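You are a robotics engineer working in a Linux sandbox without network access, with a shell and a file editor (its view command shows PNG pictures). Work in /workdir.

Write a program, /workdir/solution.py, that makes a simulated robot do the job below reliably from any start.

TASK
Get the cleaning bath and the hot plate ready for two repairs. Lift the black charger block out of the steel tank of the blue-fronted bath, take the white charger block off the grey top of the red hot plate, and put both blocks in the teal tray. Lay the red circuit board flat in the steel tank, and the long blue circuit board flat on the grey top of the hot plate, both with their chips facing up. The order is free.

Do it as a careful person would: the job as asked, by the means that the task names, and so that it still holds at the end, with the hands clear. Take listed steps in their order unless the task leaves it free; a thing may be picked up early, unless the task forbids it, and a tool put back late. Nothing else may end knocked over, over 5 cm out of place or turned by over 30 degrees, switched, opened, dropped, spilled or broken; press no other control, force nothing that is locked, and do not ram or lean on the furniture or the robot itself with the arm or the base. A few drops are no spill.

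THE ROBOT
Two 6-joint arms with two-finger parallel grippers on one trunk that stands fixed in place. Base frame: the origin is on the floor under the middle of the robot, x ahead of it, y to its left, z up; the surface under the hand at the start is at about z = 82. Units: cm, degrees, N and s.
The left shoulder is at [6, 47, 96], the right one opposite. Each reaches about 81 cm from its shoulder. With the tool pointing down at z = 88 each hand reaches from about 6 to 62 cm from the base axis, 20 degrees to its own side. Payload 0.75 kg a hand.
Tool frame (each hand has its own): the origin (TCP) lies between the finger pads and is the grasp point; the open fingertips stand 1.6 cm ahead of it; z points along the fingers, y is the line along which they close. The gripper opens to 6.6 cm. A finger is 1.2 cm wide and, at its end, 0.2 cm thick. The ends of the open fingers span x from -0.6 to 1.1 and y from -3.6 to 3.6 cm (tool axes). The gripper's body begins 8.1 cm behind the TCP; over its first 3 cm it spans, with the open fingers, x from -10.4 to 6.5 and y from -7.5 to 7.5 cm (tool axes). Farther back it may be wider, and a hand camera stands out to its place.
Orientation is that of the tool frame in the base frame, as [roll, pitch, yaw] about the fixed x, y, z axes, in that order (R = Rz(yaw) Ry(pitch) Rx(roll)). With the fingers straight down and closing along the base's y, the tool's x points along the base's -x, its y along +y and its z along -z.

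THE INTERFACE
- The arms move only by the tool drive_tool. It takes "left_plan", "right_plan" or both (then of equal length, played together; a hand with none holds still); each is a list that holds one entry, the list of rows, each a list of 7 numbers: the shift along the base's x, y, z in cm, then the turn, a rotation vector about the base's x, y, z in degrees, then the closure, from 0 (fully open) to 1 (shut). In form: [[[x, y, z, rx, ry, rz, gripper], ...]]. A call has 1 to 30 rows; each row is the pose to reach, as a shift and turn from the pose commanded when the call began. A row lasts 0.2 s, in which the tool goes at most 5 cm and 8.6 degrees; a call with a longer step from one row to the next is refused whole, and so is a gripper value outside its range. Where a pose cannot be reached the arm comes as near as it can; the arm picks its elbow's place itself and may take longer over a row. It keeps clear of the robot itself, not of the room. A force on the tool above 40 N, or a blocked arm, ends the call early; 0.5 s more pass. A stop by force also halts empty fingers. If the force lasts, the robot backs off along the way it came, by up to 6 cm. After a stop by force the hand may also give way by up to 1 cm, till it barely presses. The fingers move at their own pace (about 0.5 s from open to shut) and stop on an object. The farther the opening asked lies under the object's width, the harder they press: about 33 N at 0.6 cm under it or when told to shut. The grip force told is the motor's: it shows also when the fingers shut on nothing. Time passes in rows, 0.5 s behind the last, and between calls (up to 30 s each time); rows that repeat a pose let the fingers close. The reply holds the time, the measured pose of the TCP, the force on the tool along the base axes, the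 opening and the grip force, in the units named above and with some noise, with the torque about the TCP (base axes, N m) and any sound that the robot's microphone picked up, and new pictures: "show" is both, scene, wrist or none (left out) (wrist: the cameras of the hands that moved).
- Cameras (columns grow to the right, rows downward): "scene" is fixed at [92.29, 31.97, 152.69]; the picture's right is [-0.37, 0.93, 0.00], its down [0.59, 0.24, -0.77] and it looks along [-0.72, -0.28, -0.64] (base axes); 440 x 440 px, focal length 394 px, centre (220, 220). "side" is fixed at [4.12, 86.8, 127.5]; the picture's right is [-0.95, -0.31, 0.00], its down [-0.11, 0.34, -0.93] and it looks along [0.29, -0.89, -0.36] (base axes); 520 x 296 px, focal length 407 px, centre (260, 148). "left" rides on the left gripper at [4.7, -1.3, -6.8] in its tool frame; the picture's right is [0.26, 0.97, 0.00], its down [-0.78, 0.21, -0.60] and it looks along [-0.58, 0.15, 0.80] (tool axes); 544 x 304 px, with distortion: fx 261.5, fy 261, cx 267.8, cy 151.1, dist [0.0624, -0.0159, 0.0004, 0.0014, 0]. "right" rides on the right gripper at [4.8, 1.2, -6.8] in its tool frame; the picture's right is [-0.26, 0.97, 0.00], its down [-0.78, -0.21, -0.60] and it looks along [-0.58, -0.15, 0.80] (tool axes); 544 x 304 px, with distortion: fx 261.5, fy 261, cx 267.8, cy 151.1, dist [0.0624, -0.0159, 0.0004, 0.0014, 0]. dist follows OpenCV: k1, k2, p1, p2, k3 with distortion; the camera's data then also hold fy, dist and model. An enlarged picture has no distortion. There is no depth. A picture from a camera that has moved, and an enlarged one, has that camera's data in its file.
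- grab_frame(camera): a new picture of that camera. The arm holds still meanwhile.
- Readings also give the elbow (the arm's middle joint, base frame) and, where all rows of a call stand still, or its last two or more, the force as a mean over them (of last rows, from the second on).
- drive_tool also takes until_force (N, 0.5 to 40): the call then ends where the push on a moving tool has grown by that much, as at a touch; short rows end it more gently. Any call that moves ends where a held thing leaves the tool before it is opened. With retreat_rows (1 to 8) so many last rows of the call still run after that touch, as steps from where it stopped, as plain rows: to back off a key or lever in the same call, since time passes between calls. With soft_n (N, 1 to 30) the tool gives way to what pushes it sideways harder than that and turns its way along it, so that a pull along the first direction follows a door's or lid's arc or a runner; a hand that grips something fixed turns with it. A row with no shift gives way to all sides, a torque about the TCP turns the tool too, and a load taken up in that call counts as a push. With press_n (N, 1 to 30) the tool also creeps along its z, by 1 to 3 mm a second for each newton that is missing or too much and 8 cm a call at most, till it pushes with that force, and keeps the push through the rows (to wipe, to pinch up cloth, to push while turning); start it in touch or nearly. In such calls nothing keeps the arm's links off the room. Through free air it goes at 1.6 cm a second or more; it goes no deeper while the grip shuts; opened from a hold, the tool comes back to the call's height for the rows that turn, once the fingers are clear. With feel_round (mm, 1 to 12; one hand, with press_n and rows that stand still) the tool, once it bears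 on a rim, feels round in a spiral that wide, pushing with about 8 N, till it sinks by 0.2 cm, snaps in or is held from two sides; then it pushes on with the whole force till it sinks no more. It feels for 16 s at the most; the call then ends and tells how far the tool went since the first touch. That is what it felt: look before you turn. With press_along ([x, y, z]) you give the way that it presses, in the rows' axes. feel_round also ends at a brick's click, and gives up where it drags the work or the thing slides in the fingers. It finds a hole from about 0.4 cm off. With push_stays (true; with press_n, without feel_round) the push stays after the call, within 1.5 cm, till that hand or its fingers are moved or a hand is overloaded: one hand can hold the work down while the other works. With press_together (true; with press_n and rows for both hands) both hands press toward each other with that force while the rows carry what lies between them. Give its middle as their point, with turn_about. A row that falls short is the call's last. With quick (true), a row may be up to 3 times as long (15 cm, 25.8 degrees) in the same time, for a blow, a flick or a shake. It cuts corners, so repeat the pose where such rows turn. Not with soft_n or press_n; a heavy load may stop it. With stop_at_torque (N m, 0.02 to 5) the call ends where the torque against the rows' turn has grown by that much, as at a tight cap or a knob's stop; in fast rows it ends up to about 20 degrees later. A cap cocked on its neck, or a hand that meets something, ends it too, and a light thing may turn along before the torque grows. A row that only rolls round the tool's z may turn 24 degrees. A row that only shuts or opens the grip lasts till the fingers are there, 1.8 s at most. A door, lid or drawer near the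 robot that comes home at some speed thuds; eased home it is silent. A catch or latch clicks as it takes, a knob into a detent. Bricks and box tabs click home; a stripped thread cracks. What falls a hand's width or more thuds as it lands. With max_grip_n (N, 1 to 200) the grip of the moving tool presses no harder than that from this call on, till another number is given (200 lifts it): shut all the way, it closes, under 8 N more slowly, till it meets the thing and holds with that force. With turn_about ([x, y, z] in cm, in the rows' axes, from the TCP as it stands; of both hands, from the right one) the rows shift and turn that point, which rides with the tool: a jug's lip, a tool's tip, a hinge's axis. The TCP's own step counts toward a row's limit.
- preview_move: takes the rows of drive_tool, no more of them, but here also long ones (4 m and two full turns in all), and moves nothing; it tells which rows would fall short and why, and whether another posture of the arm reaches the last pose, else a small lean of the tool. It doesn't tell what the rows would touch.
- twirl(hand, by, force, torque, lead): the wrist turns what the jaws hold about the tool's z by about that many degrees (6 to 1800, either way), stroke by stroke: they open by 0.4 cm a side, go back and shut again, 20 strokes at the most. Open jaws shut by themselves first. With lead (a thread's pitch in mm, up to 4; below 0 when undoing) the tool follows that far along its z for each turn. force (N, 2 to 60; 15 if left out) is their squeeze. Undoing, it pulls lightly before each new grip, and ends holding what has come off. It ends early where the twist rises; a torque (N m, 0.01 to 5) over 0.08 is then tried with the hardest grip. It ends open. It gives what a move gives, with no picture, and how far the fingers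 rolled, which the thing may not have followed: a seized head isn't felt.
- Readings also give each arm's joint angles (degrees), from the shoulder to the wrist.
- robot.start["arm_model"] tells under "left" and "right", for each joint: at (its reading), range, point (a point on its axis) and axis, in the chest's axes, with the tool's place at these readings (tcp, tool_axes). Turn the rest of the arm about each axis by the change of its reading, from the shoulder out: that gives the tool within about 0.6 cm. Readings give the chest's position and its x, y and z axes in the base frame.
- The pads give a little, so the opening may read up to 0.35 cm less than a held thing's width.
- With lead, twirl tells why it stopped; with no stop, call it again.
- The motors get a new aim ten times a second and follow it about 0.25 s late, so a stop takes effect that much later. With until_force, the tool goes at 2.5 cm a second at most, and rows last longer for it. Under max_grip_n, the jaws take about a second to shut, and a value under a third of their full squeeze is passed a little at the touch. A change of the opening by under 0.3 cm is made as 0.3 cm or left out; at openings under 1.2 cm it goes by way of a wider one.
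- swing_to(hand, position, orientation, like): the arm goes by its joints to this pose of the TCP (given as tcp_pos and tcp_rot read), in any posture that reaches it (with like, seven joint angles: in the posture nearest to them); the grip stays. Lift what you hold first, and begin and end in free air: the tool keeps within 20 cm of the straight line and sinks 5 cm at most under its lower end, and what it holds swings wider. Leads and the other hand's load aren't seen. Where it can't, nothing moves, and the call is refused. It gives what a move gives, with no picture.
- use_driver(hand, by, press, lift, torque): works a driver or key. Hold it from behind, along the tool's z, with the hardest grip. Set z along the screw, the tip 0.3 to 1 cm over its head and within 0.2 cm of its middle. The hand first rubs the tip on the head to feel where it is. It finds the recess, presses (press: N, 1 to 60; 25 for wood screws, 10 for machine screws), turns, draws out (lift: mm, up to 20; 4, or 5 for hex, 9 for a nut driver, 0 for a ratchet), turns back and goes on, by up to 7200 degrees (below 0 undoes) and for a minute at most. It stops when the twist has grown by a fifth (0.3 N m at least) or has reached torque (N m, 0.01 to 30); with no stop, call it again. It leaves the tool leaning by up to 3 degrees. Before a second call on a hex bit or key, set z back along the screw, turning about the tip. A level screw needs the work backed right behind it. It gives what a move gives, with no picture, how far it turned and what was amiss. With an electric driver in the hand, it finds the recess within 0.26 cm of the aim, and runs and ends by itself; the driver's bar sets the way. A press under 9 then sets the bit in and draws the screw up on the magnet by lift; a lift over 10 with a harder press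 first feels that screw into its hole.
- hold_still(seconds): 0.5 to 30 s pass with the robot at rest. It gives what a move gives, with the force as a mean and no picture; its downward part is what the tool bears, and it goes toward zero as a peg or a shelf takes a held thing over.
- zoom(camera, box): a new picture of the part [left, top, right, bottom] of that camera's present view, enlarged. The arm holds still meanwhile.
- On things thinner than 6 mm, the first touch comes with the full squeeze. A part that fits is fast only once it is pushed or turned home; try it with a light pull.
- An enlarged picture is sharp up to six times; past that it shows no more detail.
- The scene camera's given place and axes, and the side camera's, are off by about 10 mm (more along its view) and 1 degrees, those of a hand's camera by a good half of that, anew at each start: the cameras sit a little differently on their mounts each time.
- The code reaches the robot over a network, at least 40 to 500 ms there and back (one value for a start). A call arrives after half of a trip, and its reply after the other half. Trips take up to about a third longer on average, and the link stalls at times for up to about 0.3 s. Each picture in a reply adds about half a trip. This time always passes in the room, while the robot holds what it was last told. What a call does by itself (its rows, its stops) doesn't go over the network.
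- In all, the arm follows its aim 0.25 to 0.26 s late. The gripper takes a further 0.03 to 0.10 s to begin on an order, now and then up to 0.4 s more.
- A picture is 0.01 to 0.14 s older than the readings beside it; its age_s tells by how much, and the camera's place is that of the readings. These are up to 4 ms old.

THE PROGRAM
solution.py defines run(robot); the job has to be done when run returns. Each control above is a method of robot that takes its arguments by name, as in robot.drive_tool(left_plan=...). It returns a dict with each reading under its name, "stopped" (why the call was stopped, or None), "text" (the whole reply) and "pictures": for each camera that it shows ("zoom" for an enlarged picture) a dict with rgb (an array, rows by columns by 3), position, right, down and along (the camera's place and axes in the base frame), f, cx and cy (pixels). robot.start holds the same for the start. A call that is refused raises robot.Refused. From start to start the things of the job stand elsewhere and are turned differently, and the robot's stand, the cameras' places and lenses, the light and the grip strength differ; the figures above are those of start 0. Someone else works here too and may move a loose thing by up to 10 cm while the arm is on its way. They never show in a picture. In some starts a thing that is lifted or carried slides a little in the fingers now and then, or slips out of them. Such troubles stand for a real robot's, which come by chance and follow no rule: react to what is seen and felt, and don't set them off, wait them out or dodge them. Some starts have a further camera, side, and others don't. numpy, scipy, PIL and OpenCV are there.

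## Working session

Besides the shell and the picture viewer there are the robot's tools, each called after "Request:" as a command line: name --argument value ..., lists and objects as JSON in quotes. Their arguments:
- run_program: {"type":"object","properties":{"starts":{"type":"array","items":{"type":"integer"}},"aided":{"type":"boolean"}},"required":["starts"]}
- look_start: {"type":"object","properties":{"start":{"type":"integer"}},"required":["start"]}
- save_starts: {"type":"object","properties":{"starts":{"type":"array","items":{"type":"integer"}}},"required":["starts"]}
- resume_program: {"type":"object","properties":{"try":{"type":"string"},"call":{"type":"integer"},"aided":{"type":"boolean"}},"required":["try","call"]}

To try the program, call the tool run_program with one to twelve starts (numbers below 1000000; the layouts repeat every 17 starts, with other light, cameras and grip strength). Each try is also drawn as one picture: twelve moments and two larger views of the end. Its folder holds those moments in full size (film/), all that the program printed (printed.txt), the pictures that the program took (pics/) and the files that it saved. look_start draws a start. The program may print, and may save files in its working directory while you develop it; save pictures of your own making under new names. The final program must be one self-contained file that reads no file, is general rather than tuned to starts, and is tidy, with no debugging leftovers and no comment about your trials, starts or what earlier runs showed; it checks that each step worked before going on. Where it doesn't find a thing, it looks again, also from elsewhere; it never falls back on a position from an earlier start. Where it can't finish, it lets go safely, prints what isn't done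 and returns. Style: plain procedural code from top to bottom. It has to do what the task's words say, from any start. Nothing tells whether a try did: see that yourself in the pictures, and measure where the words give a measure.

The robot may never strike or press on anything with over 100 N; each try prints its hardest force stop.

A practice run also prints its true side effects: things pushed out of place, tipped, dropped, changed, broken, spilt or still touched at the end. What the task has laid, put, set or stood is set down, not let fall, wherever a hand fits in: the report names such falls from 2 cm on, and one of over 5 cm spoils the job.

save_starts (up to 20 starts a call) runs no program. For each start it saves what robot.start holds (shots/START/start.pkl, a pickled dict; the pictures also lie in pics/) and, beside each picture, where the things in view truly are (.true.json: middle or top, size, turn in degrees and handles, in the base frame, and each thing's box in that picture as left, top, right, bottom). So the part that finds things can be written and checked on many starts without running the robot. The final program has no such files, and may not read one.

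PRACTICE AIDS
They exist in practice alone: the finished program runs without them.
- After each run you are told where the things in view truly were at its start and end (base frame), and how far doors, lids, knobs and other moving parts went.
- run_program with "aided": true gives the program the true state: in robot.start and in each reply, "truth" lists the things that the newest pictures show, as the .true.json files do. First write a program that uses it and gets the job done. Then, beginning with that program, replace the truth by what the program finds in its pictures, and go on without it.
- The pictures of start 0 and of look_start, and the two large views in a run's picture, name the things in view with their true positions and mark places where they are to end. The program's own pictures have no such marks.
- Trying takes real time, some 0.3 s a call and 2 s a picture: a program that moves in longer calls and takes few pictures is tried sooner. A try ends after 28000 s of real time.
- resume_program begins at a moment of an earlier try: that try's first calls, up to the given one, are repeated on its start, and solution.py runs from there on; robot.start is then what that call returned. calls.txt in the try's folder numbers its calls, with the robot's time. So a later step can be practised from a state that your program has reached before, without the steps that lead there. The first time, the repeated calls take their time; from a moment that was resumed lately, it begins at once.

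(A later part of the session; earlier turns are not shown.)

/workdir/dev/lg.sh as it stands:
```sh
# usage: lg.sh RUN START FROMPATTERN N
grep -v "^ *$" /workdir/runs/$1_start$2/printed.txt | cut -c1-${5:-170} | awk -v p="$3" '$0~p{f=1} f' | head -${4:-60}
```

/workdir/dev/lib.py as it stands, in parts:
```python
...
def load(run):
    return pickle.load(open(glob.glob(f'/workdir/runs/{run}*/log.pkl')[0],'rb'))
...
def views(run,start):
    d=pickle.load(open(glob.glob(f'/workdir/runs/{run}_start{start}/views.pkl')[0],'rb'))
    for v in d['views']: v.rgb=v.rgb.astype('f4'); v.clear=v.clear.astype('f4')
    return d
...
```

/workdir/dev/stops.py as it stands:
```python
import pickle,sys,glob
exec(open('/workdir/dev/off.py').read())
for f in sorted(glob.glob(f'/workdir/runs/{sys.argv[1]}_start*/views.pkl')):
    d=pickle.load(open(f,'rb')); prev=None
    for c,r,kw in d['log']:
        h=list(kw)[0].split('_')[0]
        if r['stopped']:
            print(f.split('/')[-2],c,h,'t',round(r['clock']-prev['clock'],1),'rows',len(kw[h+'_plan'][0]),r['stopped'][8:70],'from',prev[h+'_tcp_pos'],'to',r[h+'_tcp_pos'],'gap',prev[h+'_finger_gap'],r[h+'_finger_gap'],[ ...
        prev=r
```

Request:
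run_program --starts '[20,21,25,29,31,34]' --aided true

```text
start 20: the program ran to its end; ended at 588 s after 306 calls; force stops 0; side effects: board solder job tipped; charger main was dropped, not set down; charger main was dropped, not set down; wall charger was let fall 17 cm into its place; wall charger was let fall 5 cm into its place; picture: runs/011_start20/film.png
truly, at the start (base frame, cm): wall charger middle [36.6, 33.1, 92.5], turned -92.0 degrees; job tray middle [41.0, 5.0, 83.2], turned 0.0 degrees; wall charger middle [43.4, -26.4, 92.5], turned -16.0 degrees; logic board middle [26.7, 4.4, 82.2], turned -179.0 degrees; ultrasonic bath tank top [36.7, 33.0, 91.2], turned -90.0 degrees; logic board middle [33.1, -9.9, 82.2], turned -93.0 degrees; preheater plate top [39.0, -29.0, 91.2], turned -90.0 degrees; ultrasonic bath stop button middle [27.8, 25.4, 87.0], slid to -0.0 (shut 0.0, open 0.3); ultrasonic bath middle [36.8, 33.0, 89.3], turned -90.0 degrees; preheater middle [39.0, -29.0, 86.6], turned -90.0 degrees; preheater heat dial middle [28.9, -29.3, 85.6], turned to 0.0 degrees (shut 0.0, open 240.0); ultrasonic bath time dial middle [27.0, 34.0, 86.5], turned to 120.0 degrees (shut 0.0, open 240.0); mended lead right plug middle [53.0, -7.6, 82.6], turned -88.0 degrees; mended lead left half middle [52.1, 12.3, 82.4]; tweezers middle [52.0, -18.0, 82.4], turned -80.0 degrees; mended lead left plug middle [52.0, 18.6, 82.6], turned -88.0 degrees
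truly, at the end (base frame, cm): wall charger middle [42.8, 18.5, 84.0], turned -96.0 degrees; job tray middle [41.3, 4.6, 83.2], turned 0.0 degrees; wall charger middle [40.0, -0.5, 83.7], turned -32.0 degrees; logic board middle [26.7, 4.4, 82.2], turned -179.0 degrees; ultrasonic bath tank top [36.7, 33.1, 91.2], turned -90.0 degrees; logic board middle [38.5, -24.5, 91.4], turned 97.0 degrees; preheater plate top [39.0, -29.0, 91.2], turned -90.0 degrees; ultrasonic bath time dial middle [27.0, 34.0, 86.5], turned to 120.0 degrees (shut 0.0, open 240.0); preheater power switch middle [29.6, -35.5, 86.0], turned to -12.0 degrees (shut -12.0, open 12.0); ultrasonic bath middle [36.8, 33.1, 89.3], turned -90.0 degrees; preheater heat dial middle [28.9, -29.3, 85.6], turned to 0.0 degrees (shut 0.0, open 240.0); preheater middle [39.0, -29.0, 86.6], turned -90.0 degrees; ultrasonic bath cord middle [43.8, 43.0, 83.0]; ultrasonic bath plug middle [42.9, 52.2, 84.1], turned -86.0 degrees; preheater cord middle [51.1, -33.8, 83.7]; screwdriver middle [50.7, -37.2, 82.6], turned 0.0 degrees
truly, parts that move: ultrasonic bath stop button slides from 0 (shut) to 3 (open) mm: -0 at the start, -0 to -0 on the way, -0 at the end; preheater heat dial turns from 0 (shut) to 240 (open) degrees: 0 at the start, 0 to 0 on the way, 0 at the end; ultrasonic bath time dial turns from 0 (shut) to 240 (open) degrees: 120 at the start, 120 to 120 on the way, 120 at the end; preheater power switch turns from -12 (shut) to 12 (open) degrees: -12 at the start, -12 to -12 on the way, -12 at the end; ultrasonic bath start button slides from 0 (shut) to 3 (open) mm: -0 at the start, -0 to -0 on the way, -0 at the end; board holder screw knob turns from 0 (shut) to 630 (open) degrees: 0 at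 the start, 0 to 0 on the way, 0 at the end; board holder jaw slides from 0 (shut) to 14 (open) mm: 0 at the start, 0 to 0 on the way, 0 at the end
                                                                                                                                                                                                                                                                                                                                                                                                                                                                                                                                                                                                                                                                                                                                                                                                                                                                                                                                                                                                                                                                                                                                                                                                                                                                                                                                                                                                                                                                                                                                                                                                                                                                                                                                                                                                                                                                                                                                                                                                                                                                                                                                                                                                                                                                                                                                            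                                                                                                                                                               ['white charger:ok', 'blue board:ok', '!', 'black charger:FAILED'] 306 calls 75 pictures

start 21: the program ran to its end; ended at 859 s after 444 calls; force stops 2, the hardest at 41 N; side effects: board short job tipped; tray pick was pushed out of place; board short job is still touched; charger main was dropped, not set down; charger main was dropped, not set down; board short job doesn't lie flat; picture: runs/011_start21/film.png
truly, at the start (base frame, cm): wall charger middle [36.6, 28.1, 92.5], turned -92.0 degrees; job tray middle [41.0, 0.0, 83.2], turned 0.0 degrees; wall charger middle [44.0, -33.5, 92.5], turned -142.0 degrees; logic board middle [27.7, 3.7, 82.2], turned -18.0 degrees; ultrasonic bath tank top [36.7, 28.1, 91.2], turned -90.0 degrees; logic board middle [31.0, -16.1, 82.2], turned -114.0 degrees; preheater plate top [39.0, -34.0, 91.2], turned -90.0 degrees; preheater middle [39.0, -34.0, 86.6], turned -90.0 degrees; ultrasonic bath middle [36.7, 28.1, 89.3], turned -90.0 degrees; ultrasonic bath time dial middle [27.0, 29.0, 86.5], turned to 120.0 degrees (shut 0.0, open 240.0); preheater power switch middle [29.6, -40.5, 86.0], turned to -12.0 degrees (shut -12.0, open 12.0); tweezers middle [52.0, -23.0, 82.4], turned -80.0 degrees; mended lead left plug middle [52.0, 13.6, 82.6], turned -88.0 degrees; mended lead right plug middle [53.0, -12.6, 82.6], turned -88.0 degrees; mended lead left half middle [52.1, 7.3, 82.4]; pry tool middle [56.0, -23.9, 82.3], turned -94.0 degrees
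truly, at the end (base frame, cm): wall charger middle [30.1, -7.1, 83.7], turned -163.0 degrees; job tray middle [27.4, -11.2, 83.2], turned -24.0 degrees; wall charger middle [48.6, -18.6, 84.0], turned -121.0 degrees; logic board middle [17.5, 4.2, 7.7], turned 104.0 degrees; ultrasonic bath tank top [36.7, 28.1, 91.2], turned -90.0 degrees; logic board middle [27.0, -26.5, 82.2], turned -65.0 degrees; preheater plate top [39.3, -34.5, 91.2], turned -88.0 degrees; preheater heat dial middle [29.3, -35.1, 85.6], turned to 0.0 degrees (shut 0.0, open 240.0); preheater power switch middle [30.1, -41.3, 86.0], turned to -12.0 degrees (shut -12.0, open 12.0); ultrasonic bath middle [36.7, 28.1, 89.3], turned -90.0 degrees; preheater middle [39.3, -34.5, 86.6], turned -88.0 degrees; ultrasonic bath plug middle [43.5, 47.1, 84.2], turned -88.0 degrees; ultrasonic bath cord middle [43.9, 38.1, 83.3]; preheater cord middle [51.3, -38.9, 83.7]; screwdriver middle [50.7, -42.2, 82.6], turned 0.0 degrees; preheater plug middle [56.1, -44.0, 84.3], turned -90.0 degrees
truly, parts that move: ultrasonic bath time dial turns from 0 (shut) to 240 (open) degrees: 120 at the start, 120 to 120 on the way, 120 at the end; preheater power switch turns from -12 (shut) to 12 (open) degrees: -12 at the start, -12 to -12 on the way, -12 at the end; ultrasonic bath start button slides from 0 (shut) to 3 (open) mm: -0 at the start, -0 to -0 on the way, -0 at the end; ultrasonic bath stop button slides from 0 (shut) to 3 (open) mm: -0 at the start, -0 to -0 on the way, -0 at the end; preheater heat dial turns from 0 (shut) to 240 (open) degrees: 0 at the start, 0 to 0 on the way, 0 at the end; board holder screw knob turns from 0 (shut) to 630 (open) degrees: 0 at the start, 0 to 0 on the way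, 0 at the end; board holder jaw slides from 0 (shut) to 14 (open) mm: 0 at the start, 0 to 0 on the way, 0 at the end; rework station iron heat dial turns from 0 (shut) to 240 (open) degrees: 0 at the start, 0 to 0 on the way, 0 at the end
                                                                                                                                                                                                                                                                                                                                                                                                                                                                                                                                                                                                                                                                                                                                                                                                                                                                                                                                                                                                                                                                                                                                                                                                                                                                                                                                                                                                                                                                                                                                                                                                                                                                                                                                                                                                                                                                                                                                                                                                                                                                                                                                                                                                                                               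                                                                                                                                         ['!', '!: the force on the tool passed', 'slid', '!', '!', '!', '!', '! the force on the tool passed ', 'white charger:FAILED', '!', 'slid', 'black charger:ok', 'red board:FAILED'] 444 calls 120 pictures

start 25: the program ran to its end; ended at 994 s after 566 calls; force stops 0; side effects: charger main was dropped, not set down; wall charger was let fall 15 cm into its place; picture: runs/011_start25/film.png
truly, at the start (base frame, cm): wall charger middle [36.6, 33.1, 92.5], turned -92.0 degrees; job tray middle [41.0, 5.0, 83.2], turned 0.0 degrees; wall charger middle [42.0, -28.1, 92.5], turned -75.0 degrees; logic board middle [27.2, 7.1, 82.2], turned -101.0 degrees; ultrasonic bath tank top [36.7, 33.1, 91.2], turned -90.0 degrees; logic board middle [27.2, -11.9, 82.2], turned 54.0 degrees; preheater plate top [39.0, -29.0, 91.2], turned -90.0 degrees; preheater middle [39.0, -29.0, 86.6], turned -90.0 degrees; preheater heat dial middle [29.0, -29.3, 85.6], turned to 0.0 degrees (shut 0.0, open 240.0); ultrasonic bath stop button middle [27.8, 25.4, 87.0], slid to -0.0 (shut 0.0, open 0.3); ultrasonic bath start button middle [27.8, 29.0, 87.0], slid to -0.0 (shut 0.0, open 0.3); ultrasonic bath middle [36.7, 33.1, 89.3], turned -90.0 degrees; preheater power switch middle [29.6, -35.5, 86.0], turned to -12.0 degrees (shut -12.0, open 12.0); tweezers middle [52.0, -18.0, 82.4], turned -80.0 degrees; ultrasonic bath time dial middle [27.0, 34.0, 86.5], turned to 120.0 degrees (shut 0.0, open 240.0); mended lead right plug middle [53.0, -7.6, 82.6], turned -88.0 degrees
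truly, at the end (base frame, cm): wall charger middle [40.4, 7.4, 83.7], turned 144.0 degrees; job tray middle [41.3, 2.0, 83.2], turned 2.0 degrees; wall charger middle [40.7, -1.9, 83.7], turned -43.0 degrees; logic board middle [27.2, 7.1, 82.2], turned -101.0 degrees; ultrasonic bath tank top [36.7, 33.1, 91.2], turned -90.0 degrees; logic board middle [38.7, -28.6, 91.4], turned 21.0 degrees; preheater plate top [39.0, -29.0, 91.2], turned -90.0 degrees; ultrasonic bath time dial middle [27.0, 34.0, 86.5], turned to 120.0 degrees (shut 0.0, open 240.0); preheater power switch middle [29.6, -35.5, 86.0], turned to -12.0 degrees (shut -12.0, open 12.0); ultrasonic bath middle [36.7, 33.1, 89.3], turned -90.0 degrees; preheater heat dial middle [29.0, -29.3, 85.6], turned to 0.0 degrees (shut 0.0, open 240.0); preheater middle [39.0, -29.0, 86.6], turned -90.0 degrees; preheater cord middle [51.1, -33.8, 83.7]; screwdriver middle [50.7, -37.2, 82.6], turned 0.0 degrees; preheater plug middle [56.1, -39.0, 84.3], turned -90.0 degrees
truly, parts that move: preheater heat dial turns from 0 (shut) to 240 (open) degrees: 0 at the start, 0 to 0 on the way, 0 at the end; ultrasonic bath stop button slides from 0 (shut) to 3 (open) mm: -0 at the start, -0 to -0 on the way, -0 at the end; ultrasonic bath start button slides from 0 (shut) to 3 (open) mm: -0 at the start, -0 to -0 on the way, -0 at the end; preheater power switch turns from -12 (shut) to 12 (open) degrees: -12 at the start, -12 to -12 on the way, -12 at the end; ultrasonic bath time dial turns from 0 (shut) to 240 (open) degrees: 120 at the start, 120 to 120 on the way, 120 at the end; board holder screw knob turns from 0 (shut) to 630 (open) degrees: 0 at the start, 0 to 0 on the way, 0 at the end; board holder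 jaw slides from 0 (shut) to 14 (open) mm: 0 at the start, 0 to 0 on the way, 0 at the end
                                                                                                                                                                                                                                                                                                                                                                                                                                                                                                                                                                                                                                                                                                                                                                                                                                                                                                                                                                                                                                                                                                                                                                                                                                                                                                                                                                                                                                                                                                                                                                                                                                                                                                                                                                                                                                                                                                                                                                                                                                                                                                                                             ['!',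 'white charger:ok', 'blue board:ok', '!', 'moved? black charger', 'moved? black charger', 'moved? black charger', 'moved? black charger', 'moved? black charger', 'moved? black charger', 'moved? black charger', 'moved? black charger', 'moved? black charger', 'moved? black charger', 'moved? black charger', 'moved? black charger', 'moved? black charger', 'moved? black charger', 'slid', 'black charger:FAILED'] 566 calls 132 pictures

start 29: the program ran to its end; ended at 1104 s after 564 calls; force stops 2, the hardest at 54 N; side effects: board short job on the floor; board short job was dropped, not set down; charger main was dropped, not set down; charger main was dropped, not set down; wall charger was let fall 16 cm into its place; picture: runs/011_start29/film.png
truly, at the start (base frame, cm): wall charger middle [36.6, 33.1, 92.5], turned -92.0 degrees; job tray middle [42.2, 10.5, 83.4], turned -5.0 degrees; wall charger middle [39.5, -25.6, 92.5], turned 155.0 degrees; logic board middle [26.0, 2.6, 82.2], turned 3.0 degrees; ultrasonic bath tank top [36.7, 33.1, 91.2], turned -90.0 degrees; logic board middle [27.1, -12.5, 82.2], turned 100.0 degrees; preheater plate top [39.0, -29.0, 91.2], turned -90.0 degrees; preheater middle [39.0, -29.0, 86.6], turned -90.0 degrees; preheater heat dial middle [29.0, -29.3, 85.6], turned to 0.0 degrees (shut 0.0, open 240.0); ultrasonic bath stop button middle [27.8, 25.4, 87.0], slid to -0.0 (shut 0.0, open 0.3); preheater power switch middle [29.6, -35.5, 86.0], turned to -12.0 degrees (shut -12.0, open 12.0); ultrasonic bath start button middle [27.8, 29.0, 87.0], slid to -0.0 (shut 0.0, open 0.3); tweezers middle [52.0, -18.0, 82.4], turned -80.0 degrees; mended lead right plug middle [53.0, -7.6, 82.6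], turned -88.0 degrees; ultrasonic bath middle [36.7, 33.1, 89.3], turned -90.0 degrees; ultrasonic bath time dial middle [27.0, 34.0, 86.5], turned to 120.0 degrees (shut 0.0, open 240.0)
truly, at the end (base frame, cm): wall charger middle [40.6, 14.2, 83.8], turned -123.0 degrees; job tray middle [41.5, 9.5, 83.4], turned -5.0 degrees; wall charger middle [40.2, 5.0, 83.8], turned 133.0 degrees; logic board middle [37.9, 24.4, 0.2], turned -59.0 degrees; ultrasonic bath tank top [36.7, 33.0, 91.2], turned -90.0 degrees; logic board middle [38.4, -29.6, 91.4], turned 83.0 degrees; preheater plate top [39.0, -29.0, 91.2], turned -90.0 degrees; ultrasonic bath time dial middle [27.0, 34.0, 86.5], turned to 120.0 degrees (shut 0.0, open 240.0); preheater power switch middle [29.6, -35.5, 86.0], turned to -12.0 degrees (shut -12.0, open 12.0); ultrasonic bath middle [36.7, 33.0, 89.3], turned -90.0 degrees; preheater heat dial middle [29.0, -29.3, 85.6], turned to 0.0 degrees (shut 0.0, open 240.0); preheater middle [39.0, -29.0, 86.6], turned -90.0 degrees; ultrasonic bath cord middle [43.7, 43.0, 83.0]; ultrasonic bath plug middle [42.8, 52.2, 84.1], turned -86.0 degrees; preheater cord middle [51.1, -33.8, 83.7]; screwdriver middle [50.7, -37.2, 82.6], turned 0.0 degrees
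truly, parts that move: preheater heat dial turns from 0 (shut) to 240 (open) degrees: 0 at the start, 0 to 0 on the way, 0 at the end; ultrasonic bath stop button slides from 0 (shut) to 3 (open) mm: -0 at the start, -0 to -0 on the way, -0 at the end; preheater power switch turns from -12 (shut) to 12 (open) degrees: -12 at the start, -12 to -12 on the way, -12 at the end; ultrasonic bath start button slides from 0 (shut) to 3 (open) mm: -0 at the start, -0 to -0 on the way, -0 at the end; ultrasonic bath time dial turns from 0 (shut) to 240 (open) degrees: 120 at the start, 120 to 120 on the way, 120 at the end; bench power supply voltage dial turns from 0 (shut) to 240 (open) degrees: 0 at the start, 0 to 0 on the way, 0 at the end; board holder screw knob turns from 0 (shut) to 630 (open) degrees: 0 at the start, 0 to 0 on the way, 0 at the end; board holder jaw slides from 0 (shut) to 14 (open) mm: 0 at the start, 0 to 0 on the way, 0 at the end
                                                                                                                                                                                                                                                                                                                                                                                                                                                                                                                                                                                                                                                                                                                                                                                                                                                                                                                                                                                                                                                                                                                                                                                                                                                                                                                                                                                                                                                                                          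                                                                                                                                                                                                                                                                                                                                                                                                                                                                                                                                                                                                                                                                                                                                                  ['!', '!', '!', '!', '!', '!', '!', '!', '!', '!', '!: the force on the tool passed', 'white charger:ok', 'slid', 'blue board:ok', '!the force on the tool passed i', '!', 'slid', 'black charger:ok', '! the held thing left the tool;', 'slid', 'slid', 'slid', 'slid', '! the held thing left the tool;', 'red board:FAILED'] 564 calls 127 pictures

start 31: the program ran to its end; ended at 650 s after 364 calls; force stops 0; side effects: charger main was dropped, not set down; charger main was dropped, not set down; wall charger was let fall 16 cm into its place; wall charger was let fall 5 cm into its place; picture: runs/011_start31/film.png
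truly, at the start (base frame, cm): wall charger middle [41.6, 33.1, 92.5], turned -92.0 degrees; job tray middle [46.0, 5.0, 83.2], turned 0.0 degrees; wall charger middle [45.8, -32.5, 92.5], turned 24.0 degrees; logic board middle [34.1, 6.8, 82.2], turned -156.0 degrees; ultrasonic bath tank top [41.7, 33.1, 91.2], turned -90.0 degrees; logic board middle [43.0, -11.4, 82.2], turned 53.0 degrees; preheater plate top [44.0, -29.0, 91.2], turned -90.0 degrees; preheater heat dial middle [34.0, -29.3, 85.6], turned to 0.0 degrees (shut 0.0, open 240.0); preheater middle [44.0, -29.0, 86.6], turned -90.0 degrees; ultrasonic bath stop button middle [32.8, 25.4, 87.0], slid to -0.0 (shut 0.0, open 0.3); ultrasonic bath start button middle [32.8, 29.0, 87.0], slid to -0.0 (shut 0.0, open 0.3); preheater power switch middle [34.6, -35.5, 86.0], turned to -12.0 degrees (shut -12.0, open 12.0); tweezers middle [57.0, -18.0, 82.4], turned -80.0 degrees; mended lead right plug middle [58.0, -7.6, 82.6], turned -88.0 degrees; ultrasonic bath time dial middle [32.0, 34.0, 86.5], turned to 120.0 degrees (shut 0.0, open 240.0); ultrasonic bath middle [41.7, 33.1, 89.3], turned -90.0 degrees
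truly, at the end (base frame, cm): wall charger middle [45.1, 7.6, 83.7], turned -110.0 degrees; job tray middle [44.5, 4.2, 83.2], turned -1.0 degrees; wall charger middle [45.0, -0.8, 83.7], turned -1.0 degrees; logic board middle [42.7, 31.9, 91.4], turned -103.0 degrees; ultrasonic bath tank top [41.7, 33.1, 91.2], turned -90.0 degrees; logic board middle [43.8, -28.7, 91.4], turned 31.0 degrees; preheater plate top [44.0, -29.0, 91.2], turned -90.0 degrees; ultrasonic bath time dial middle [32.0, 34.0, 86.5], turned to 120.0 degrees (shut 0.0, open 240.0); preheater power switch middle [34.6, -35.5, 86.0], turned to -12.0 degrees (shut -12.0, open 12.0); preheater heat dial middle [34.0, -29.3, 85.6], turned to 0.0 degrees (shut 0.0, open 240.0); ultrasonic bath middle [41.7, 33.1, 89.3], turned -90.0 degrees; preheater middle [44.0, -29.0, 86.6], turned -90.0 degrees; ultrasonic bath cord middle [48.8, 43.1, 83.2]; ultrasonic bath plug middle [48.3, 52.0, 84.2], turned -87.0 degrees; preheater cord middle [56.1, -33.8, 83.7]; screwdriver middle [55.7, -37.2, 82.6], turned 0.0 degrees
truly, parts that move: preheater heat dial turns from 0 (shut) to 240 (open) degrees: 0 at the start, 0 to 0 on the way, 0 at the end; ultrasonic bath stop button slides from 0 (shut) to 3 (open) mm: -0 at the start, -0 to -0 on the way, -0 at the end; ultrasonic bath start button slides from 0 (shut) to 3 (open) mm: -0 at the start, -0 to -0 on the way, -0 at the end; preheater power switch turns from -12 (shut) to 12 (open) degrees: -12 at the start, -12 to -12 on the way, -12 at the end; ultrasonic bath time dial turns from 0 (shut) to 240 (open) degrees: 120 at the start, 120 to 120 on the way, 120 at the end; board holder screw knob turns from 0 (shut) to 630 (open) degrees: 0 at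 the start, 0 to 0 on the way, 0 at the end; board holder jaw slides from 0 (shut) to 14 (open) mm: 0 at the start, 0 to 0 on the way, 0 at the end
                                                                                                                                                                                                                                                                                                                                                                                                                                                                                                                                                                                                                                                                                                                                                                                                                                                                                                                                                                                                                                                                                                                                                                                                                                                                                                                                                                                                                                                                                                                                                                                                                                                                                                                                                                                                                                                                                                                                                                                                                                                                                                                                                                                                                                                                                                                                            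                                                                                                      ['white charger:ok', 'moved? blue board', 'blue board:ok', '!', 'slid', 'black charger:ok', 'slid', 'slid', 'red board:ok'] 364 calls 77 pictures

start 34: the program ran to its end; ended at 854 s after 492 calls; force stops 1, the hardest at 44 N; side effects: board short job was dropped, not set down; wall charger was let fall 4 cm into its place; logic board was let fall 6 cm into its place; picture: runs/011_start34/film.png
truly, at the start (base frame, cm): wall charger middle [36.6, 38.1, 92.5], turned -92.0 degrees; job tray middle [42.0, 10.5, 83.4], turned 1.0 degrees; wall charger middle [42.3, -25.5, 92.5], turned -34.0 degrees; logic board middle [31.4, 6.2, 82.2], turned 177.0 degrees; ultrasonic bath tank top [36.7, 38.0, 91.2], turned -90.0 degrees; logic board middle [30.5, -7.5, 82.2], turned 76.0 degrees; preheater plate top [39.0, -24.0, 91.2], turned -90.0 degrees; ultrasonic bath stop button middle [27.8, 30.4, 87.0], slid to -0.0 (shut 0.0, open 0.3); ultrasonic bath start button middle [27.8, 34.0, 87.0], slid to -0.0 (shut 0.0, open 0.3); preheater heat dial middle [28.9, -24.3, 85.6], turned to 0.0 degrees (shut 0.0, open 240.0); ultrasonic bath middle [36.8, 38.0, 89.3], turned -90.0 degrees; preheater middle [39.0, -24.0, 86.6], turned -90.0 degrees; mended lead left half middle [52.1, 17.3, 82.4]; sleeved splice middle [52.5, 10.5, 82.6], turned -88.0 degrees; mended lead left plug middle [52.0, 23.6, 82.6], turned -88.0 degrees; preheater power switch middle [29.6, -30.5, 86.0], turned to -12.0 degrees (shut -12.0, open 12.0)
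truly, at the end (base frame, cm): wall charger middle [42.6, 15.1, 83.8], turned -137.0 degrees; job tray middle [41.9, 10.5, 83.4], turned 2.0 degrees; wall charger middle [40.7, 5.4, 83.8], turned 0.0 degrees; logic board middle [37.2, 38.7, 91.4], turned -88.0 degrees; ultrasonic bath tank top [36.7, 38.1, 91.2], turned -90.0 degrees; logic board middle [38.9, -24.1, 91.4], turned 60.0 degrees; preheater plate top [39.0, -24.0, 91.2], turned -90.0 degrees; ultrasonic bath middle [36.7, 38.1, 89.3], turned -90.0 degrees; preheater power switch middle [29.6, -30.5, 86.0], turned to -12.0 degrees (shut -12.0, open 12.0); preheater heat dial middle [28.9, -24.3, 85.6], turned to 0.0 degrees (shut 0.0, open 240.0); preheater middle [39.0, -24.0, 86.6], turned -90.0 degrees; ultrasonic bath cord middle [43.8, 48.0, 83.3]; ultrasonic bath plug middle [43.2, 57.1, 84.2], turned -86.0 degrees; screwdriver middle [50.7, -32.2, 82.6], turned 0.0 degrees; preheater cord middle [51.1, -28.8, 83.7]; mended lead left plug middle [52.0, 23.6, 82.6], turned -88.0 degrees
truly, parts that move: ultrasonic bath stop button slides from 0 (shut) to 3 (open) mm: -0 at the start, -0 to -0 on the way, -0 at the end; ultrasonic bath start button slides from 0 (shut) to 3 (open) mm: -0 at the start, -0 to -0 on the way, -0 at the end; preheater heat dial turns from 0 (shut) to 240 (open) degrees: 0 at the start, 0 to 0 on the way, 0 at the end; preheater power switch turns from -12 (shut) to 12 (open) degrees: -12 at the start, -12 to -12 on the way, -12 at the end; ultrasonic bath time dial turns from 0 (shut) to 240 (open) degrees: 120 at the start, 120 to 120 on the way, 120 at the end; bench power supply voltage dial turns from 0 (shut) to 240 (open) degrees: 0 at the start, 0 to 0 on the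 way, 0 at the end; board holder screw knob turns from 0 (shut) to 630 (open) degrees: 0 at the start, 0 to 0 on the way, 0 at the end; board holder jaw slides from 0 (shut) to 14 (open) mm: 0 at the start, 0 to 0 on the way, 0 at the end
                                                                                                                                                                                                                                                                                                                                                                                                                                                                                                                                                                                                                                                                                                                                                                                                                                                                                                                                                                                                                                                                                                                                                                                                                                                                                                                                                                                                                                                                                                                                                                                                                                                                                                                                                                                                                                                                                                                                                                                                                                                                                                                                                                                                                                                 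                                 ['moved? white charger', 'white charger:ok', 'slid', 'slid', '!: the held thing left the tool', 'blue board:ok', '!', 'slid', '!the force on the tool passed i', 'black charger:ok', 'slid', '! the held thing left the tool;', 'slid', '! the held thing left the tool;', 'red board:ok'] 492 calls 104 pictures
```

```bash
cd /workdir && cat > dev/ev.sh <<'E'
# usage: ev.sh RUN START [FROMPATTERN] [N]
grep -v "^ *$" /workdir/runs/$1_start$2/printed.txt | awk -v p="${3:-.}" '$0~p{f=1} f' | grep -E "DROP|TRUTH|!!|^[a-z].*:|slide |DELIV|FAILED|NOT CONF|carried|squeezed|^\[.*\] put" | sed -E 's/\[[0-9]+\.[0-9], [0-9]+\.[0-9], [0-9]+\.[0-9]\]\)/)/g; s/ +/ /g' | cut -c1-${5:-190} | head -${4:-60}
E
python3 - <<'E'
import re,ast
for s in (20,21,25,29,31,34):
    L=open(f'/workdir/runs/011_start{s}/printed.txt').read().split('\n'); print('== start',s)
    pend=None; 
    for l in L:
        if 'DROP' in l or 'held thing left' in l and '!!' in l: pend=re.sub(r' +',' ',l)[:75]; snd=''
        elif pend and 'heard' in l: snd=re.findall(r'heard[^\']*',l)[0][:40]
        if 'TRUTH' in l and pend:
            head,tr=l.split(') [',1); tr=ast.literal_eval('['+tr); pos=re.findall(r'\(([-\d.]+),([-\d.]+),([-\d.]+)',head)[0]
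            print(pend,'->',pos,[(t[0],t[1]) for t in tr if t[0][0]<55 and (abs(t[0][1]-float(pos[1]))<25)][:3]); pend=None
E
```

```text
== start 20
[ 93 178] DROP white charger row 3 at (42.7,-20.2,95.3|79) -> ('42.7', '-25.4', '91.2') [([42.8, -26.2, 92.5], 0)]
[117 226] DROP white charger row 12 at (40.1,1.5,89.0|91) -> ('39.7', '0.6', '82.4') [([40.4, 0.2, 83.7], 0)]
[169 314] DROP blue board row 8 at (35.4,-23.2,95.0|-15) -> ('36.6', '-11.9', '82.0') [([26.7, 4.4, 82.2], 0), ([37.1, -12.4, 82.2], 180)]
[191 352] DROP blue board row 11 at (39.6,-28.5,95.6|1) -> ('38.0', '-24.0', '91.2') [([38.5, -24.4, 91.4], 180)]
[238 436] DROP black charger row 10 at (40.4,11.1,97.6|-47) -> ('40.4', '9.2', '82.4') [([42.8, 18.5, 84.0], 90), ([40.0, -0.5, 83.7], 0)]
== start 21
[ 96 178] DROP white charger row 9 at (42.5,-16.3,92.2|6) -> ('43.2', '-21.0', '82.0') [([42.6, -21.2, 83.3], 0)]
[155 289] DROP white charger row 7 at (41.6,-5.4,89.0|33) -> ('41.0', '-3.5', '82.4') [([48.6, -18.6, 84.0], 90)]
[301 593] DROP black charger row 14 at (29.9,-5.1,89.4|-66) -> ('30.8', '1.5', '82.0') [([31.4, 1.8, 83.3], 0), ([48.6, -18.6, 84.0], 90)]
[343 668] DROP black charger row 3 at (36.1,2.4,88.5|-55) -> ('36.3', '6.0', '82.0') [([37.0, 6.0, 83.3], 0), ([48.6, -18.6, 84.0], 90)]
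== start 25
[ 93 162] DROP white charger row 8 at (40.7,-8.1,90.1|35) -> ('41.0', '-14.6', '82.0') [([41.2, -13.8, 83.3], 0)]
[117 202] DROP white charger row 7 at (41.0,-9.0,88.7|-14) -> ('39.7', '-11.5', '82.0') [([40.3, -10.8, 83.3], 0)]
[190 325] DROP blue board row 14 at (37.9,-28.8,95.6|107) -> ('37.8', '-29.2', '91.2') [([38.8, -28.5, 91.4], 0)]
[239 408] DROP black charger row 11 at (40.5,7.7,94.7|-53) -> ('39.6', '5.2', '82.4') [([39.8, 6.8, 83.7], 180), ([40.3, -0.3, 83.7], 0)]
== start 29
[ 96 169] DROP white charger row 7 at (39.5,-6.3,91.2|75) -> ('39.5', '-9.2', '82.0') [([41.0, -10.3, 83.3], 0)]
[117 208] DROP white charger row 3 at (39.8,-3.0,88.5|62) -> ('39.1', '-9.3', '82.0') [([40.2, -10.7, 83.3], 0)]
[261 537] DROP blue board row 14 at (37.8,-27.6,93.8|-10) -> ('37.2', '-28.0', '91.2') [([38.3, -29.4, 91.4], 0)]
[323 638] DROP black charger row 13 at (42.5,14.1,100.2|-86) -> ('40.7', '16.2', '82.4') [([40.6, 15.9, 83.8], 1), ([40.1, 6.0, 83.8], 1)]
[411 805] !! TEXT ['stops so far: 2, the hardest at 54 N', 'stopped in row  -> ('30.8', '16.8', '82.0') [([30.6, 16.7, 82.2], 0)]
[499 977] !! TEXT ['heard: thud, thud, thud', 'stops so far: 2, the hardest -> ('32.7', '22.6', '82.0') [([37.9, 24.4, 0.2], 0)]
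== start 31
[ 98 181] DROP white charger row 3 at (44.5,-26.6,95.3|110) -> ('44.5', '-32.7', '91.2') [([45.4, -32.5, 92.5], 0)]
[119 225] DROP white charger row 14 at (45.1,1.3,89.0|90) -> ('45.1', '0.0', '82.4') [([45.7, -0.3, 83.7], 0)]
[180 328] DROP blue board row 14 at (42.4,-28.0,93.8|120) -> ('42.7', '-29.0', '91.2') [([43.9, -28.7, 91.4], 0)]
[228 413] DROP black charger row 12 at (44.7,9.1,91.9|-52) -> ('44.1', '9.6', '82.4') [([43.9, 9.3, 83.7], 0), ([45.0, -0.6, 83.7], 0)]
[315 564] DROP red board row 14 at (41.8,33.1,100.4|0) -> ('39.9', '27.7', '91.2') [([40.4, 27.8, 91.4], 2)]
== start 34
[105 195] DROP white charger row 13 at (41.4,6.4,87.2|90) -> ('40.2', '6.2', '82.4') [([40.9, 5.5, 83.8], 1)]
[171 303] DROP blue board row 8 at (35.9,-17.1,95.1|-25) -> ('36.9', '-11.5', '82.0') [([31.4, 6.2, 82.2], 0), ([37.7, -12.0, 82.2], 0)]
[213 385] DROP blue board row 4 at (35.0,-9.7,95.0|-15) -> ('33.3', '-5.7', '82.0') [([31.4, 6.2, 82.2], 0), ([33.8, -6.2, 82.2], 0)]
[236 424] !! TEXT ['stopped in row 18 (right hand): the held thing left the -> ('38.0', '-23.6', '91.2') [([38.8, -24.1, 91.4], 0)]
[283 500] DROP black charger row 3 at (36.9,35.3,100.6|-6) -> ('36.4', '38.6', '91.2') [([36.4, 38.2, 92.5], 2)]
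[304 534] DROP black charger row 6 at (39.0,26.9,100.7|-24) -> ('36.8', '33.4', '91.2') [([36.9, 33.3, 92.5], 2)]
[407 710] DROP red board row 4 at (29.7,12.1,94.7|-68) -> ('28.5', '7.2', '82.0') [([28.9, 7.2, 82.2], 0)]
[430 747] !! TEXT ['heard: thud', 'stops so far: 1, the hardest at 44 N', ' -> ('30.6', '19.9', '82.0') [([30.6, 19.7, 82.2], 0)]
[463 810] !! TEXT ['stops so far: 1, the hardest at 44 N', 'stopped in row  -> ('36.4', '39.0', '91.2') [([36.9, 38.6, 91.4], 2)]
```

```bash
cd /workdir && cat > dev/slips.py <<'E'
import pickle,sys,glob,re
exec(open('/workdir/dev/off.py').read())
for f in sorted(glob.glob(f'/workdir/runs/{sys.argv[1]}_start*/views.pkl')):
    d=pickle.load(open(f,'rb')); prev=None
    for c,r,kw in d['log']:
        h=list(kw)[0].split('_')[0]
        if r['stopped'] and 'left the tool' in r['stopped']:
            rows=np.array(kw[h+'_plan'][0]); row=int(re.findall(r'stopped in row (\d+)',r['text'])[0]); p0=np.array(prev[h+'_tcp_pos'])
            nxt=[v for v in d['views'] if v.call>c][0]
            tr=[(t['centre'],t['tilt'],t['yaw']) for t in nxt.truth if t['name']=='logic board' and t['centre'][0]<54]
            print(f.split('/')[-2],c,h,'row',row,'/',len(rows),'from',p0.round(0),'at',(p0+rows[row-1,:3]).round(0),'rest',np.round(r[h+'_tcp_pos'],0),round(r[h+'_tcp_rot'][2]-180),[l[7:] for l in r['text'].split('\n') if 'heard' in l],tr[:2])
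        prev=r
E
python3 dev/slips.py '0[01][019]'; grep -h "carried" runs/011_start29/printed.txt runs/011_start34/printed.txt runs/010_start9/printed.txt runs/010_start13/printed.txt runs/010_start5/printed.txt runs/010_start2/printed.txt | tr -s ' ' | tr '\n' ' '; sh dev/lg.sh 011 29 "!! TEXT" 3 400
```

```text
009_start2 195 right row 11 / 11 from [28. -8. 84.] at [27. -8. 89.] rest [27. -8. 87.] -299 [] [([36.6, 33.5, 91.4], 2, 92.0), ([26.8, -8.8, 82.2], 0, -27.0)]
009_start5 160 left row 5 / 15 from [ 30.  10. 100.] at [ 33.  19. 101.] rest [ 32.  17. 101.] -56 ['thud'] [([31.2, 15.9, 82.2], 0, 24.0), ([32.1, -13.7, 82.2], 0, -36.0)]
009_start5 199 left row 13 / 15 from [ 27.  13. 101.] at [ 37.  33. 101.] rest [ 37.  32. 102.] -1 [] [([35.9, 29.6, 91.4], 2, 85.0), ([32.1, -13.7, 82.2], 0, -36.0)]
010_start13 124 left row 22 / 22 from [28. 11. 84.] at [37. 33. 95.] rest [37. 33. 94.] 0 [] [([36.2, 32.8, 91.4], 2, 97.0), ([38.8, -13.1, 82.2], 0, 47.0)]
010_start2 206 right row 10 / 20 from [28. -8. 84.] at [ 35. -21.  98.] rest [ 34. -20.  96.] -318 [] [([36.7, 33.4, 91.4], 2, 92.0), ([29.7, -15.7, 82.2], 0, -113.0)]
010_start5 156 left row 14 / 25 from [30. 10. 84.] at [ 35.  26. 103.] rest [ 34.  24. 102.] -33 ['thud, thud, thud'] [([43.3, -3.1, 0.2], 180, -79.0), ([32.1, -13.7, 82.2], 0, -36.0)]
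010_start9 122 left row 23 / 23 from [33. 11. 84.] at [42. 33. 94.] rest [42. 33. 94.] -359 [] [([41.5, 32.3, 91.4], 2, 89.0), ([33.1, -14.8, 82.2], 0, 120.0)]
011_start29 411 left row 12 / 21 from [25.  2. 84.] at [ 33.  21. 102.] rest [ 32.  19. 101.] -40 [] [([30.6, 16.7, 82.2], 0, 39.0), ([38.4, -29.6, 91.4], 0, 83.0)]
011_start29 499 left row 11 / 19 from [28. 12. 84.] at [ 33.  24. 102.] rest [ 33.  22. 101.] -28 ['thud, thud, thud'] [([37.9, 24.4, 0.2], 0, -59.0), ([38.4, -29.6, 91.4], 0, 83.0)]
011_start34 236 right row 18 / 18 from [34. -6. 84.] at [ 39. -24.  94.] rest [ 39. -24.  94.] -32 [] [([31.4, 6.2, 82.2], 0, 177.0), ([38.8, -24.1, 91.4], 0, 60.0)]
011_start34 430 left row 11 / 20 from [28.  7. 84.] at [ 34.  25. 103.] rest [ 33.  22. 101.] -40 ['thud'] [([30.6, 19.7, 82.2], 0, -168.0), ([38.9, -24.1, 91.4], 0, 60.0)]
011_start34 463 left row 18 / 23 from [27. 12. 84.] at [ 37.  39. 100.] rest [ 37.  39. 100.] -356 [] [([36.9, 38.6, 91.4], 2, -88.0), ([38.9, -24.1, 91.4], 0, 60.0)]
[162 363] carried 0.66 [223 473] carried 0.77 [283 572] carried 0.68 [369 718] carried 0.21 [134 243] carried 1.3 [257 457] carried 0.48 [370 652] carried 0.69 [485 841] carried 0.16 [ 99 160] carried 0.74 [181 280] carried 0.8 [219 345] carried 1.7 [260 403] carried 0.21 [100 179] carried 0.06 [146 254] carried 0.25 [175 311] carried 2.49 [180 320] carried 1.89 [205 366] carried 0.57 [232 411] carried 0.24 [131 232] carried 0.72 [245 446] carried -0.68 [273 489] carried 0.37 [126 213] carried 0.73 [154 256] carried 0.24 [182 307] carried 1.22 [233 385] carried 0.22 [ 97   172] !! TEXT ['heard: thud']
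white charger: dropped on purpose
[ 98   174]     opening 5.0 gap 4.99 0.0 (39.6,-3.5,91.3|77)
```

```bash
cd /workdir && python3 dev/stops.py 011 | grep -v "left the tool" | cut -c1-230; grep "!! TEXT" runs/011_start29/printed.txt | sed -n '2,4p' | cut -c1-330; sh dev/lg.sh 011 29 "^.18[0-9] " 200 | grep -v "steer" | head -34
```

```text
011_start21 115 right t 3.3 rows 12 in row 12 (right hand): the force on the tool passed its limit from [43.28, -20.18, 86.23] to [43.99, -19.76, 86.25] gap 0.0 0.0 []
011_start21 211 right t 3.2 rows 15 in row 7 (right hand): the force on the tool passed its limit  from [42.45, 4.09, 84.79] to [40.61, -5.32, 85.34] gap 6.48 6.59 []
011_start29 200 right t 3.5 rows 18 in row 13 (right hand): the force on the tool passed its limit from [36.75, -68.72, 103.06] to [34.33, -81.18, 102.65] gap 6.6 6.58 []
011_start29 305 left t 1.8 rows 4 in row 4 (left hand): the force on the tool passed its limit a from [37.85, 33.35, 92.84] to [37.92, 33.31, 92.91] gap 6.6 6.6 []
011_start34 344 left t 1.7 rows 4 in row 4 (left hand): the force on the tool passed its limit a from [38.3, 38.5, 92.84] to [38.37, 38.43, 92.92] gap 6.57 6.57 []
[131   238] !! TEXT []
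[132   240] !! TEXT []
[141   290] !! TEXT []
[180   390]   find tray v[42] r14 0.00/0.00 None rise 0.0 0.0s
[181   395] !! TEXT []
[181   395]     travel right (17.1,0.6,104.0|15) -> (17.1,0.6,104.0|15) err [   7.04  -26.88   -3.2   -40.26  -12.96 -137.17] gap 6.6
[183   396]   find tray v[43] r14 0.00/0.00 None rise 0.0 0.0s
[184   400]     travel right (41.3,-9.1,104.0|78) -> (41.3,-9.1,104.0|78) err [   6.56  -28.02   -4.84   -6.66  -43.97 -136.83] gap 6.6
[186   402]   find tray v[44] r14 0.00/0.00 None rise 0.0 0.0s
[187   405]     travel right (23.0,-29.3,106.1|46) -> (23.0,-29.3,106.1|46) err [   7.34  -27.78   -4.48  -42.42  -50.46 -128.19] gap 6.6
[189   407]   find tray v[45] r14 0.00/0.00 None rise 0.0 0.0s
[190   409] !! TEXT []
[190   409]     travel right (35.0,-17.5,106.1|-27) -> (35.0,-17.5,106.1|-27) err [   2.16  -32.74   -4.    -56.36    8.5  -101.1 ] gap 6.6
[192   411]   find tray v[46] r14 0.00/0.00 None rise 0.0 0.0s
[194   419]     travel right (29.1,-46.0,106.1|85) -> (29.1,-46.0,106.1|85) err [  2.37 -33.15  -2.11  12.15 -66.77 -98.72] gap 6.6
[196   420]   find tray v[47] r14 0.00/0.00 None rise 0.0 0.0s
[197   425]     travel right (34.1,-34.4,106.1|-9) -> (34.1,-34.4,106.1|-9) err [   1.86  -33.38   -4.32  -58.07  -10.91 -101.23] gap 6.6
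[199   426]   find tray v[48] r14 0.00/0.00 None rise 0.0 0.0s
[200   430] !! TEXT ['stops so far: 1, the hardest at 54 N', 'stopped in row 13 (right hand): the force on the tool passed its limit at 54 N (the readings are from after 
white charger: the right hand was stopped: stopped in row 13 (right hand): the force on the tool passed its limit at 54 N (the readings are from after the stop); the comm
[201   436]     travel right (32.6,-1.8,101.5|60) -> (32.6,-1.8,101.5|60) err [ 0.03 -0.64 -0.44 -0.45 -0.61  0.4 ] gap 6.6
[203   437]   find tray v[49] r14 0.62/0.93 (40.7,12.6,82.0|-4) rise -0.8 0.5s
[204   440]     travel right (35.1,-13.6,97.1|49) -> (35.1,-13.6,97.1|49) err [ 0.01 -0.19 -0.2  -0.6   0.01  0.9 ] gap 6.6
[206   442]   find white charger v[50] r14 0.83/1.00 (37.1,-10.2,82.0|-127) rise 0.0 1.5s
[206   442] TRUTH white charger (37.1,-10.2,82.0|-127) [([36.6, 33.1, 92.5], 2, [91.1, 93.9], -92.0, [4.0, 5.2, 2.6]), ([38.4, -11.6, 83.3], 0, [82.0, 84.6], 143.0, [4.0,
[206   442] grip 16.0 (array([-0.7,  0. ,  0.2]), np.float64(180.0), np.float64(18.0)) 6.6 3.0s
[207   448]     travel right (35.7,-12.1,91.6|53) -> (35.7,-12.1,92.1|53) err [ 0.09 -0.45 -0.9  -1.54  0.32  0.72] gap 6.6
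[209   450]   find white charger v[51] r1.4 0.83/0.62 (37.2,-10.5,82.0|-128) rise 0.0 0.1s
[211   453]   find white charger v[52] r1.4 0.56/0.96 (37.2,-10.8,82.0|-129) rise 0.4 0.1s
[211   453]     opening 6.6 gap 6.6 0.0 (36.6,-11.1,86.8|52)
[214   458]     touch from (37.8,-10.4,83.4|50) err [ 0.16 -0.19  0.09 -0.21 -0.07 -0.51] F [-9.2, -10.7, 3.1]
[216   460]     touched at (38.1,-10.1,82.8|50) F [1.9, 0.2, -1.9]
[217   463]     squeezed 3.91 32.0 (37.9,-10.1,82.8|50) F [1.7, 1.5, 0.2]
[217   463] put white charger grip [-0.93  0.    0.2 ] cost 8.8
[218   467]     touch from (39.5,7.6,85.5|46) err [ 0.02 -0.56  0.03 -0.84 -0.61  0.26] F [5.1, 6.3, 5.8]
[223   473]     touched at (39.7,7.9,83.4|46) F [0.8, 0.7, 7.6]
[223   473]     carried 0.77
```

```bash
cd /workdir && python3 - <<'E'
exec(open('/workdir/dev/off.py').read())
d=pickle.load(open('runs/011_start29/views.pkl','rb'))
for c,r,kw in d['log']:
    if 126<=c<=135:
        rows=np.array(kw['right_plan'][0]); print(c,len(rows),rows[-1].round(1),r['right_tcp_pos'],r['right_tcp_rot'],r['right_joint angles'])
        for l in r['text'].split('\n'):
            if 'short' in l: print('    ',l[:520])
st=pickle.load(open('shots/12/start.pkl','rb')); print(st['arm_model']['right']['range'])
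E
sh dev/lg.sh 011 29 "^.12[3-9] " 14 150
```

```text
126 3 [-0.  -0.  -1.5 -0.   0.   0.3  0. ] [38.81, -6.01, 96.5] [-174.6, -2.2, -128.1] [53.4, 38.5, 0.0, 50.4, -5.4, 93.5, 1.1]
128 12 [ -2.1  -4.7   1.7   4.6  -6.  -63.9   0. ] [36.81, -10.68, 96.68] [-174.4, 4.1, 168.4] [52.3, 27.0, 0.0, 69.8, -6.1, 86.6, 64.6]
129 3 [-0.  -0.  -1.5  0.   0.   0.3  0. ] [36.74, -10.85, 95.41] [-174.6, 4.3, 168.4] [52.2, 26.8, 0.0, 72.5, -6.2, 83.8, 64.9]
131 19 [  4.2   4.4  -4.1 -17.4 -23.6 -95.2   0. ] [39.82, -7.36, 93.05] [174.4, 27.1, 85.2] [56.2, 63.5, 0.0, 13.7, -21.2, 122.5, 141.3]
     right hand out of reach, approached as far as the arm can: row 15 (row 15: joint 5 at its end (1 is at the shoulder); short by 0.5 cm and 4.0 degrees)
132 17 [  1.2  -0.2  -3.1  -2.3   0.  -16.8   0. ] [39.88, -7.45, 91.5] [174.3, 28.1, 83.2] [56.1, 64.8, 0.0, 14.4, -20.9, 122.0, 143.6]
     right hand out of reach, approached as far as the arm can: row 3 (row 3: joint 5 at its end (1 is at the shoulder); short by 0.3 cm and 1.0 degrees)
134 30 [-0.2 -0.1 -0.3 -0.1 -0.1 37.2  0. ] [39.76, -7.93, 91.11] [175.6, 27.2, 120.4] [58.9, 41.8, 0.0, 59.0, -25.9, 88.9, 120.1]
135 30 [-0.1 -0.3 -0.3 -0.  -0.1 37.2  0. ] [39.62, -8.01, 90.95] [175.6, 25.8, 157.8] [58.5, 29.0, 0.0, 81.4, -27.7, 63.3, 91.0]
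[[-175.0, 175.0], [-104.0, 70.0], [0.0, 0.0], [2.0, 178.0], [-175.0, 175.0], [-105.0, 126.0], [-175.0, 175.0]]
[124   218]   find tray v[33] r14 0.61/0.95 (40.8,12.2,82.0|-6) rise -0.4 0.4s
[125   221]     travel right (36.6,-5.0,97.1|54) -> (36.6,-5.0,97.1|54) err [-0.28 -0.02  0.27  0.38  0.96  0.21] gap 6.6
[127   222]   find white charger v[34] r14 0.74/0.52 (38.6,-9.6,82.0|-106) rise 0.0 1.1s
[128   227]     travel right (34.5,-8.8,97.1|-11) -> (34.5,-8.8,97.1|-11) err [-0.06  0.03 -1.13 -1.13  0.77  0.5 ] gap 6.6
[130   228]   find white charger v[35] r14 0.87/1.00 (39.1,-9.3,82.0|-106) rise -0.4 1.3s
[130   228] TRUTH white charger (39.1,-9.3,82.0|-106) [([36.6, 33.1, 92.5], 2, [91.1, 93.9], -92.0, [4.0, 5.2, 2.6]), ([40.2, -10.7, 83.3], 0, [82.0, 
[130   228] grip 9.8 (array([0. , 0. , 0.2]), np.float64(-0.0), np.float64(25.0)) 6.6 5.2s
[131   238] !! TEXT []
[131   238]     travel right (40.4,-5.1,91.2|-106) -> (40.4,-5.1,91.2|-106) err [-1.32 -0.85  0.61  2.32 -0.03 16.81] gap 6.6
[132   240] !! TEXT []
[132   240]     steer (40.0,-6.2,88.7|-106) err [-0.93  0.15  1.56  1.24  0.27 14.75] F [5.5, 9.1, -4.1]
[133   240]   find white charger v[36] r1.4 0.61/1.00 (40.1,-9.1,82.0|-105) rise 0.4 0.1s
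[141   290] !! TEXT []
[142   291] !! TEXT []
```

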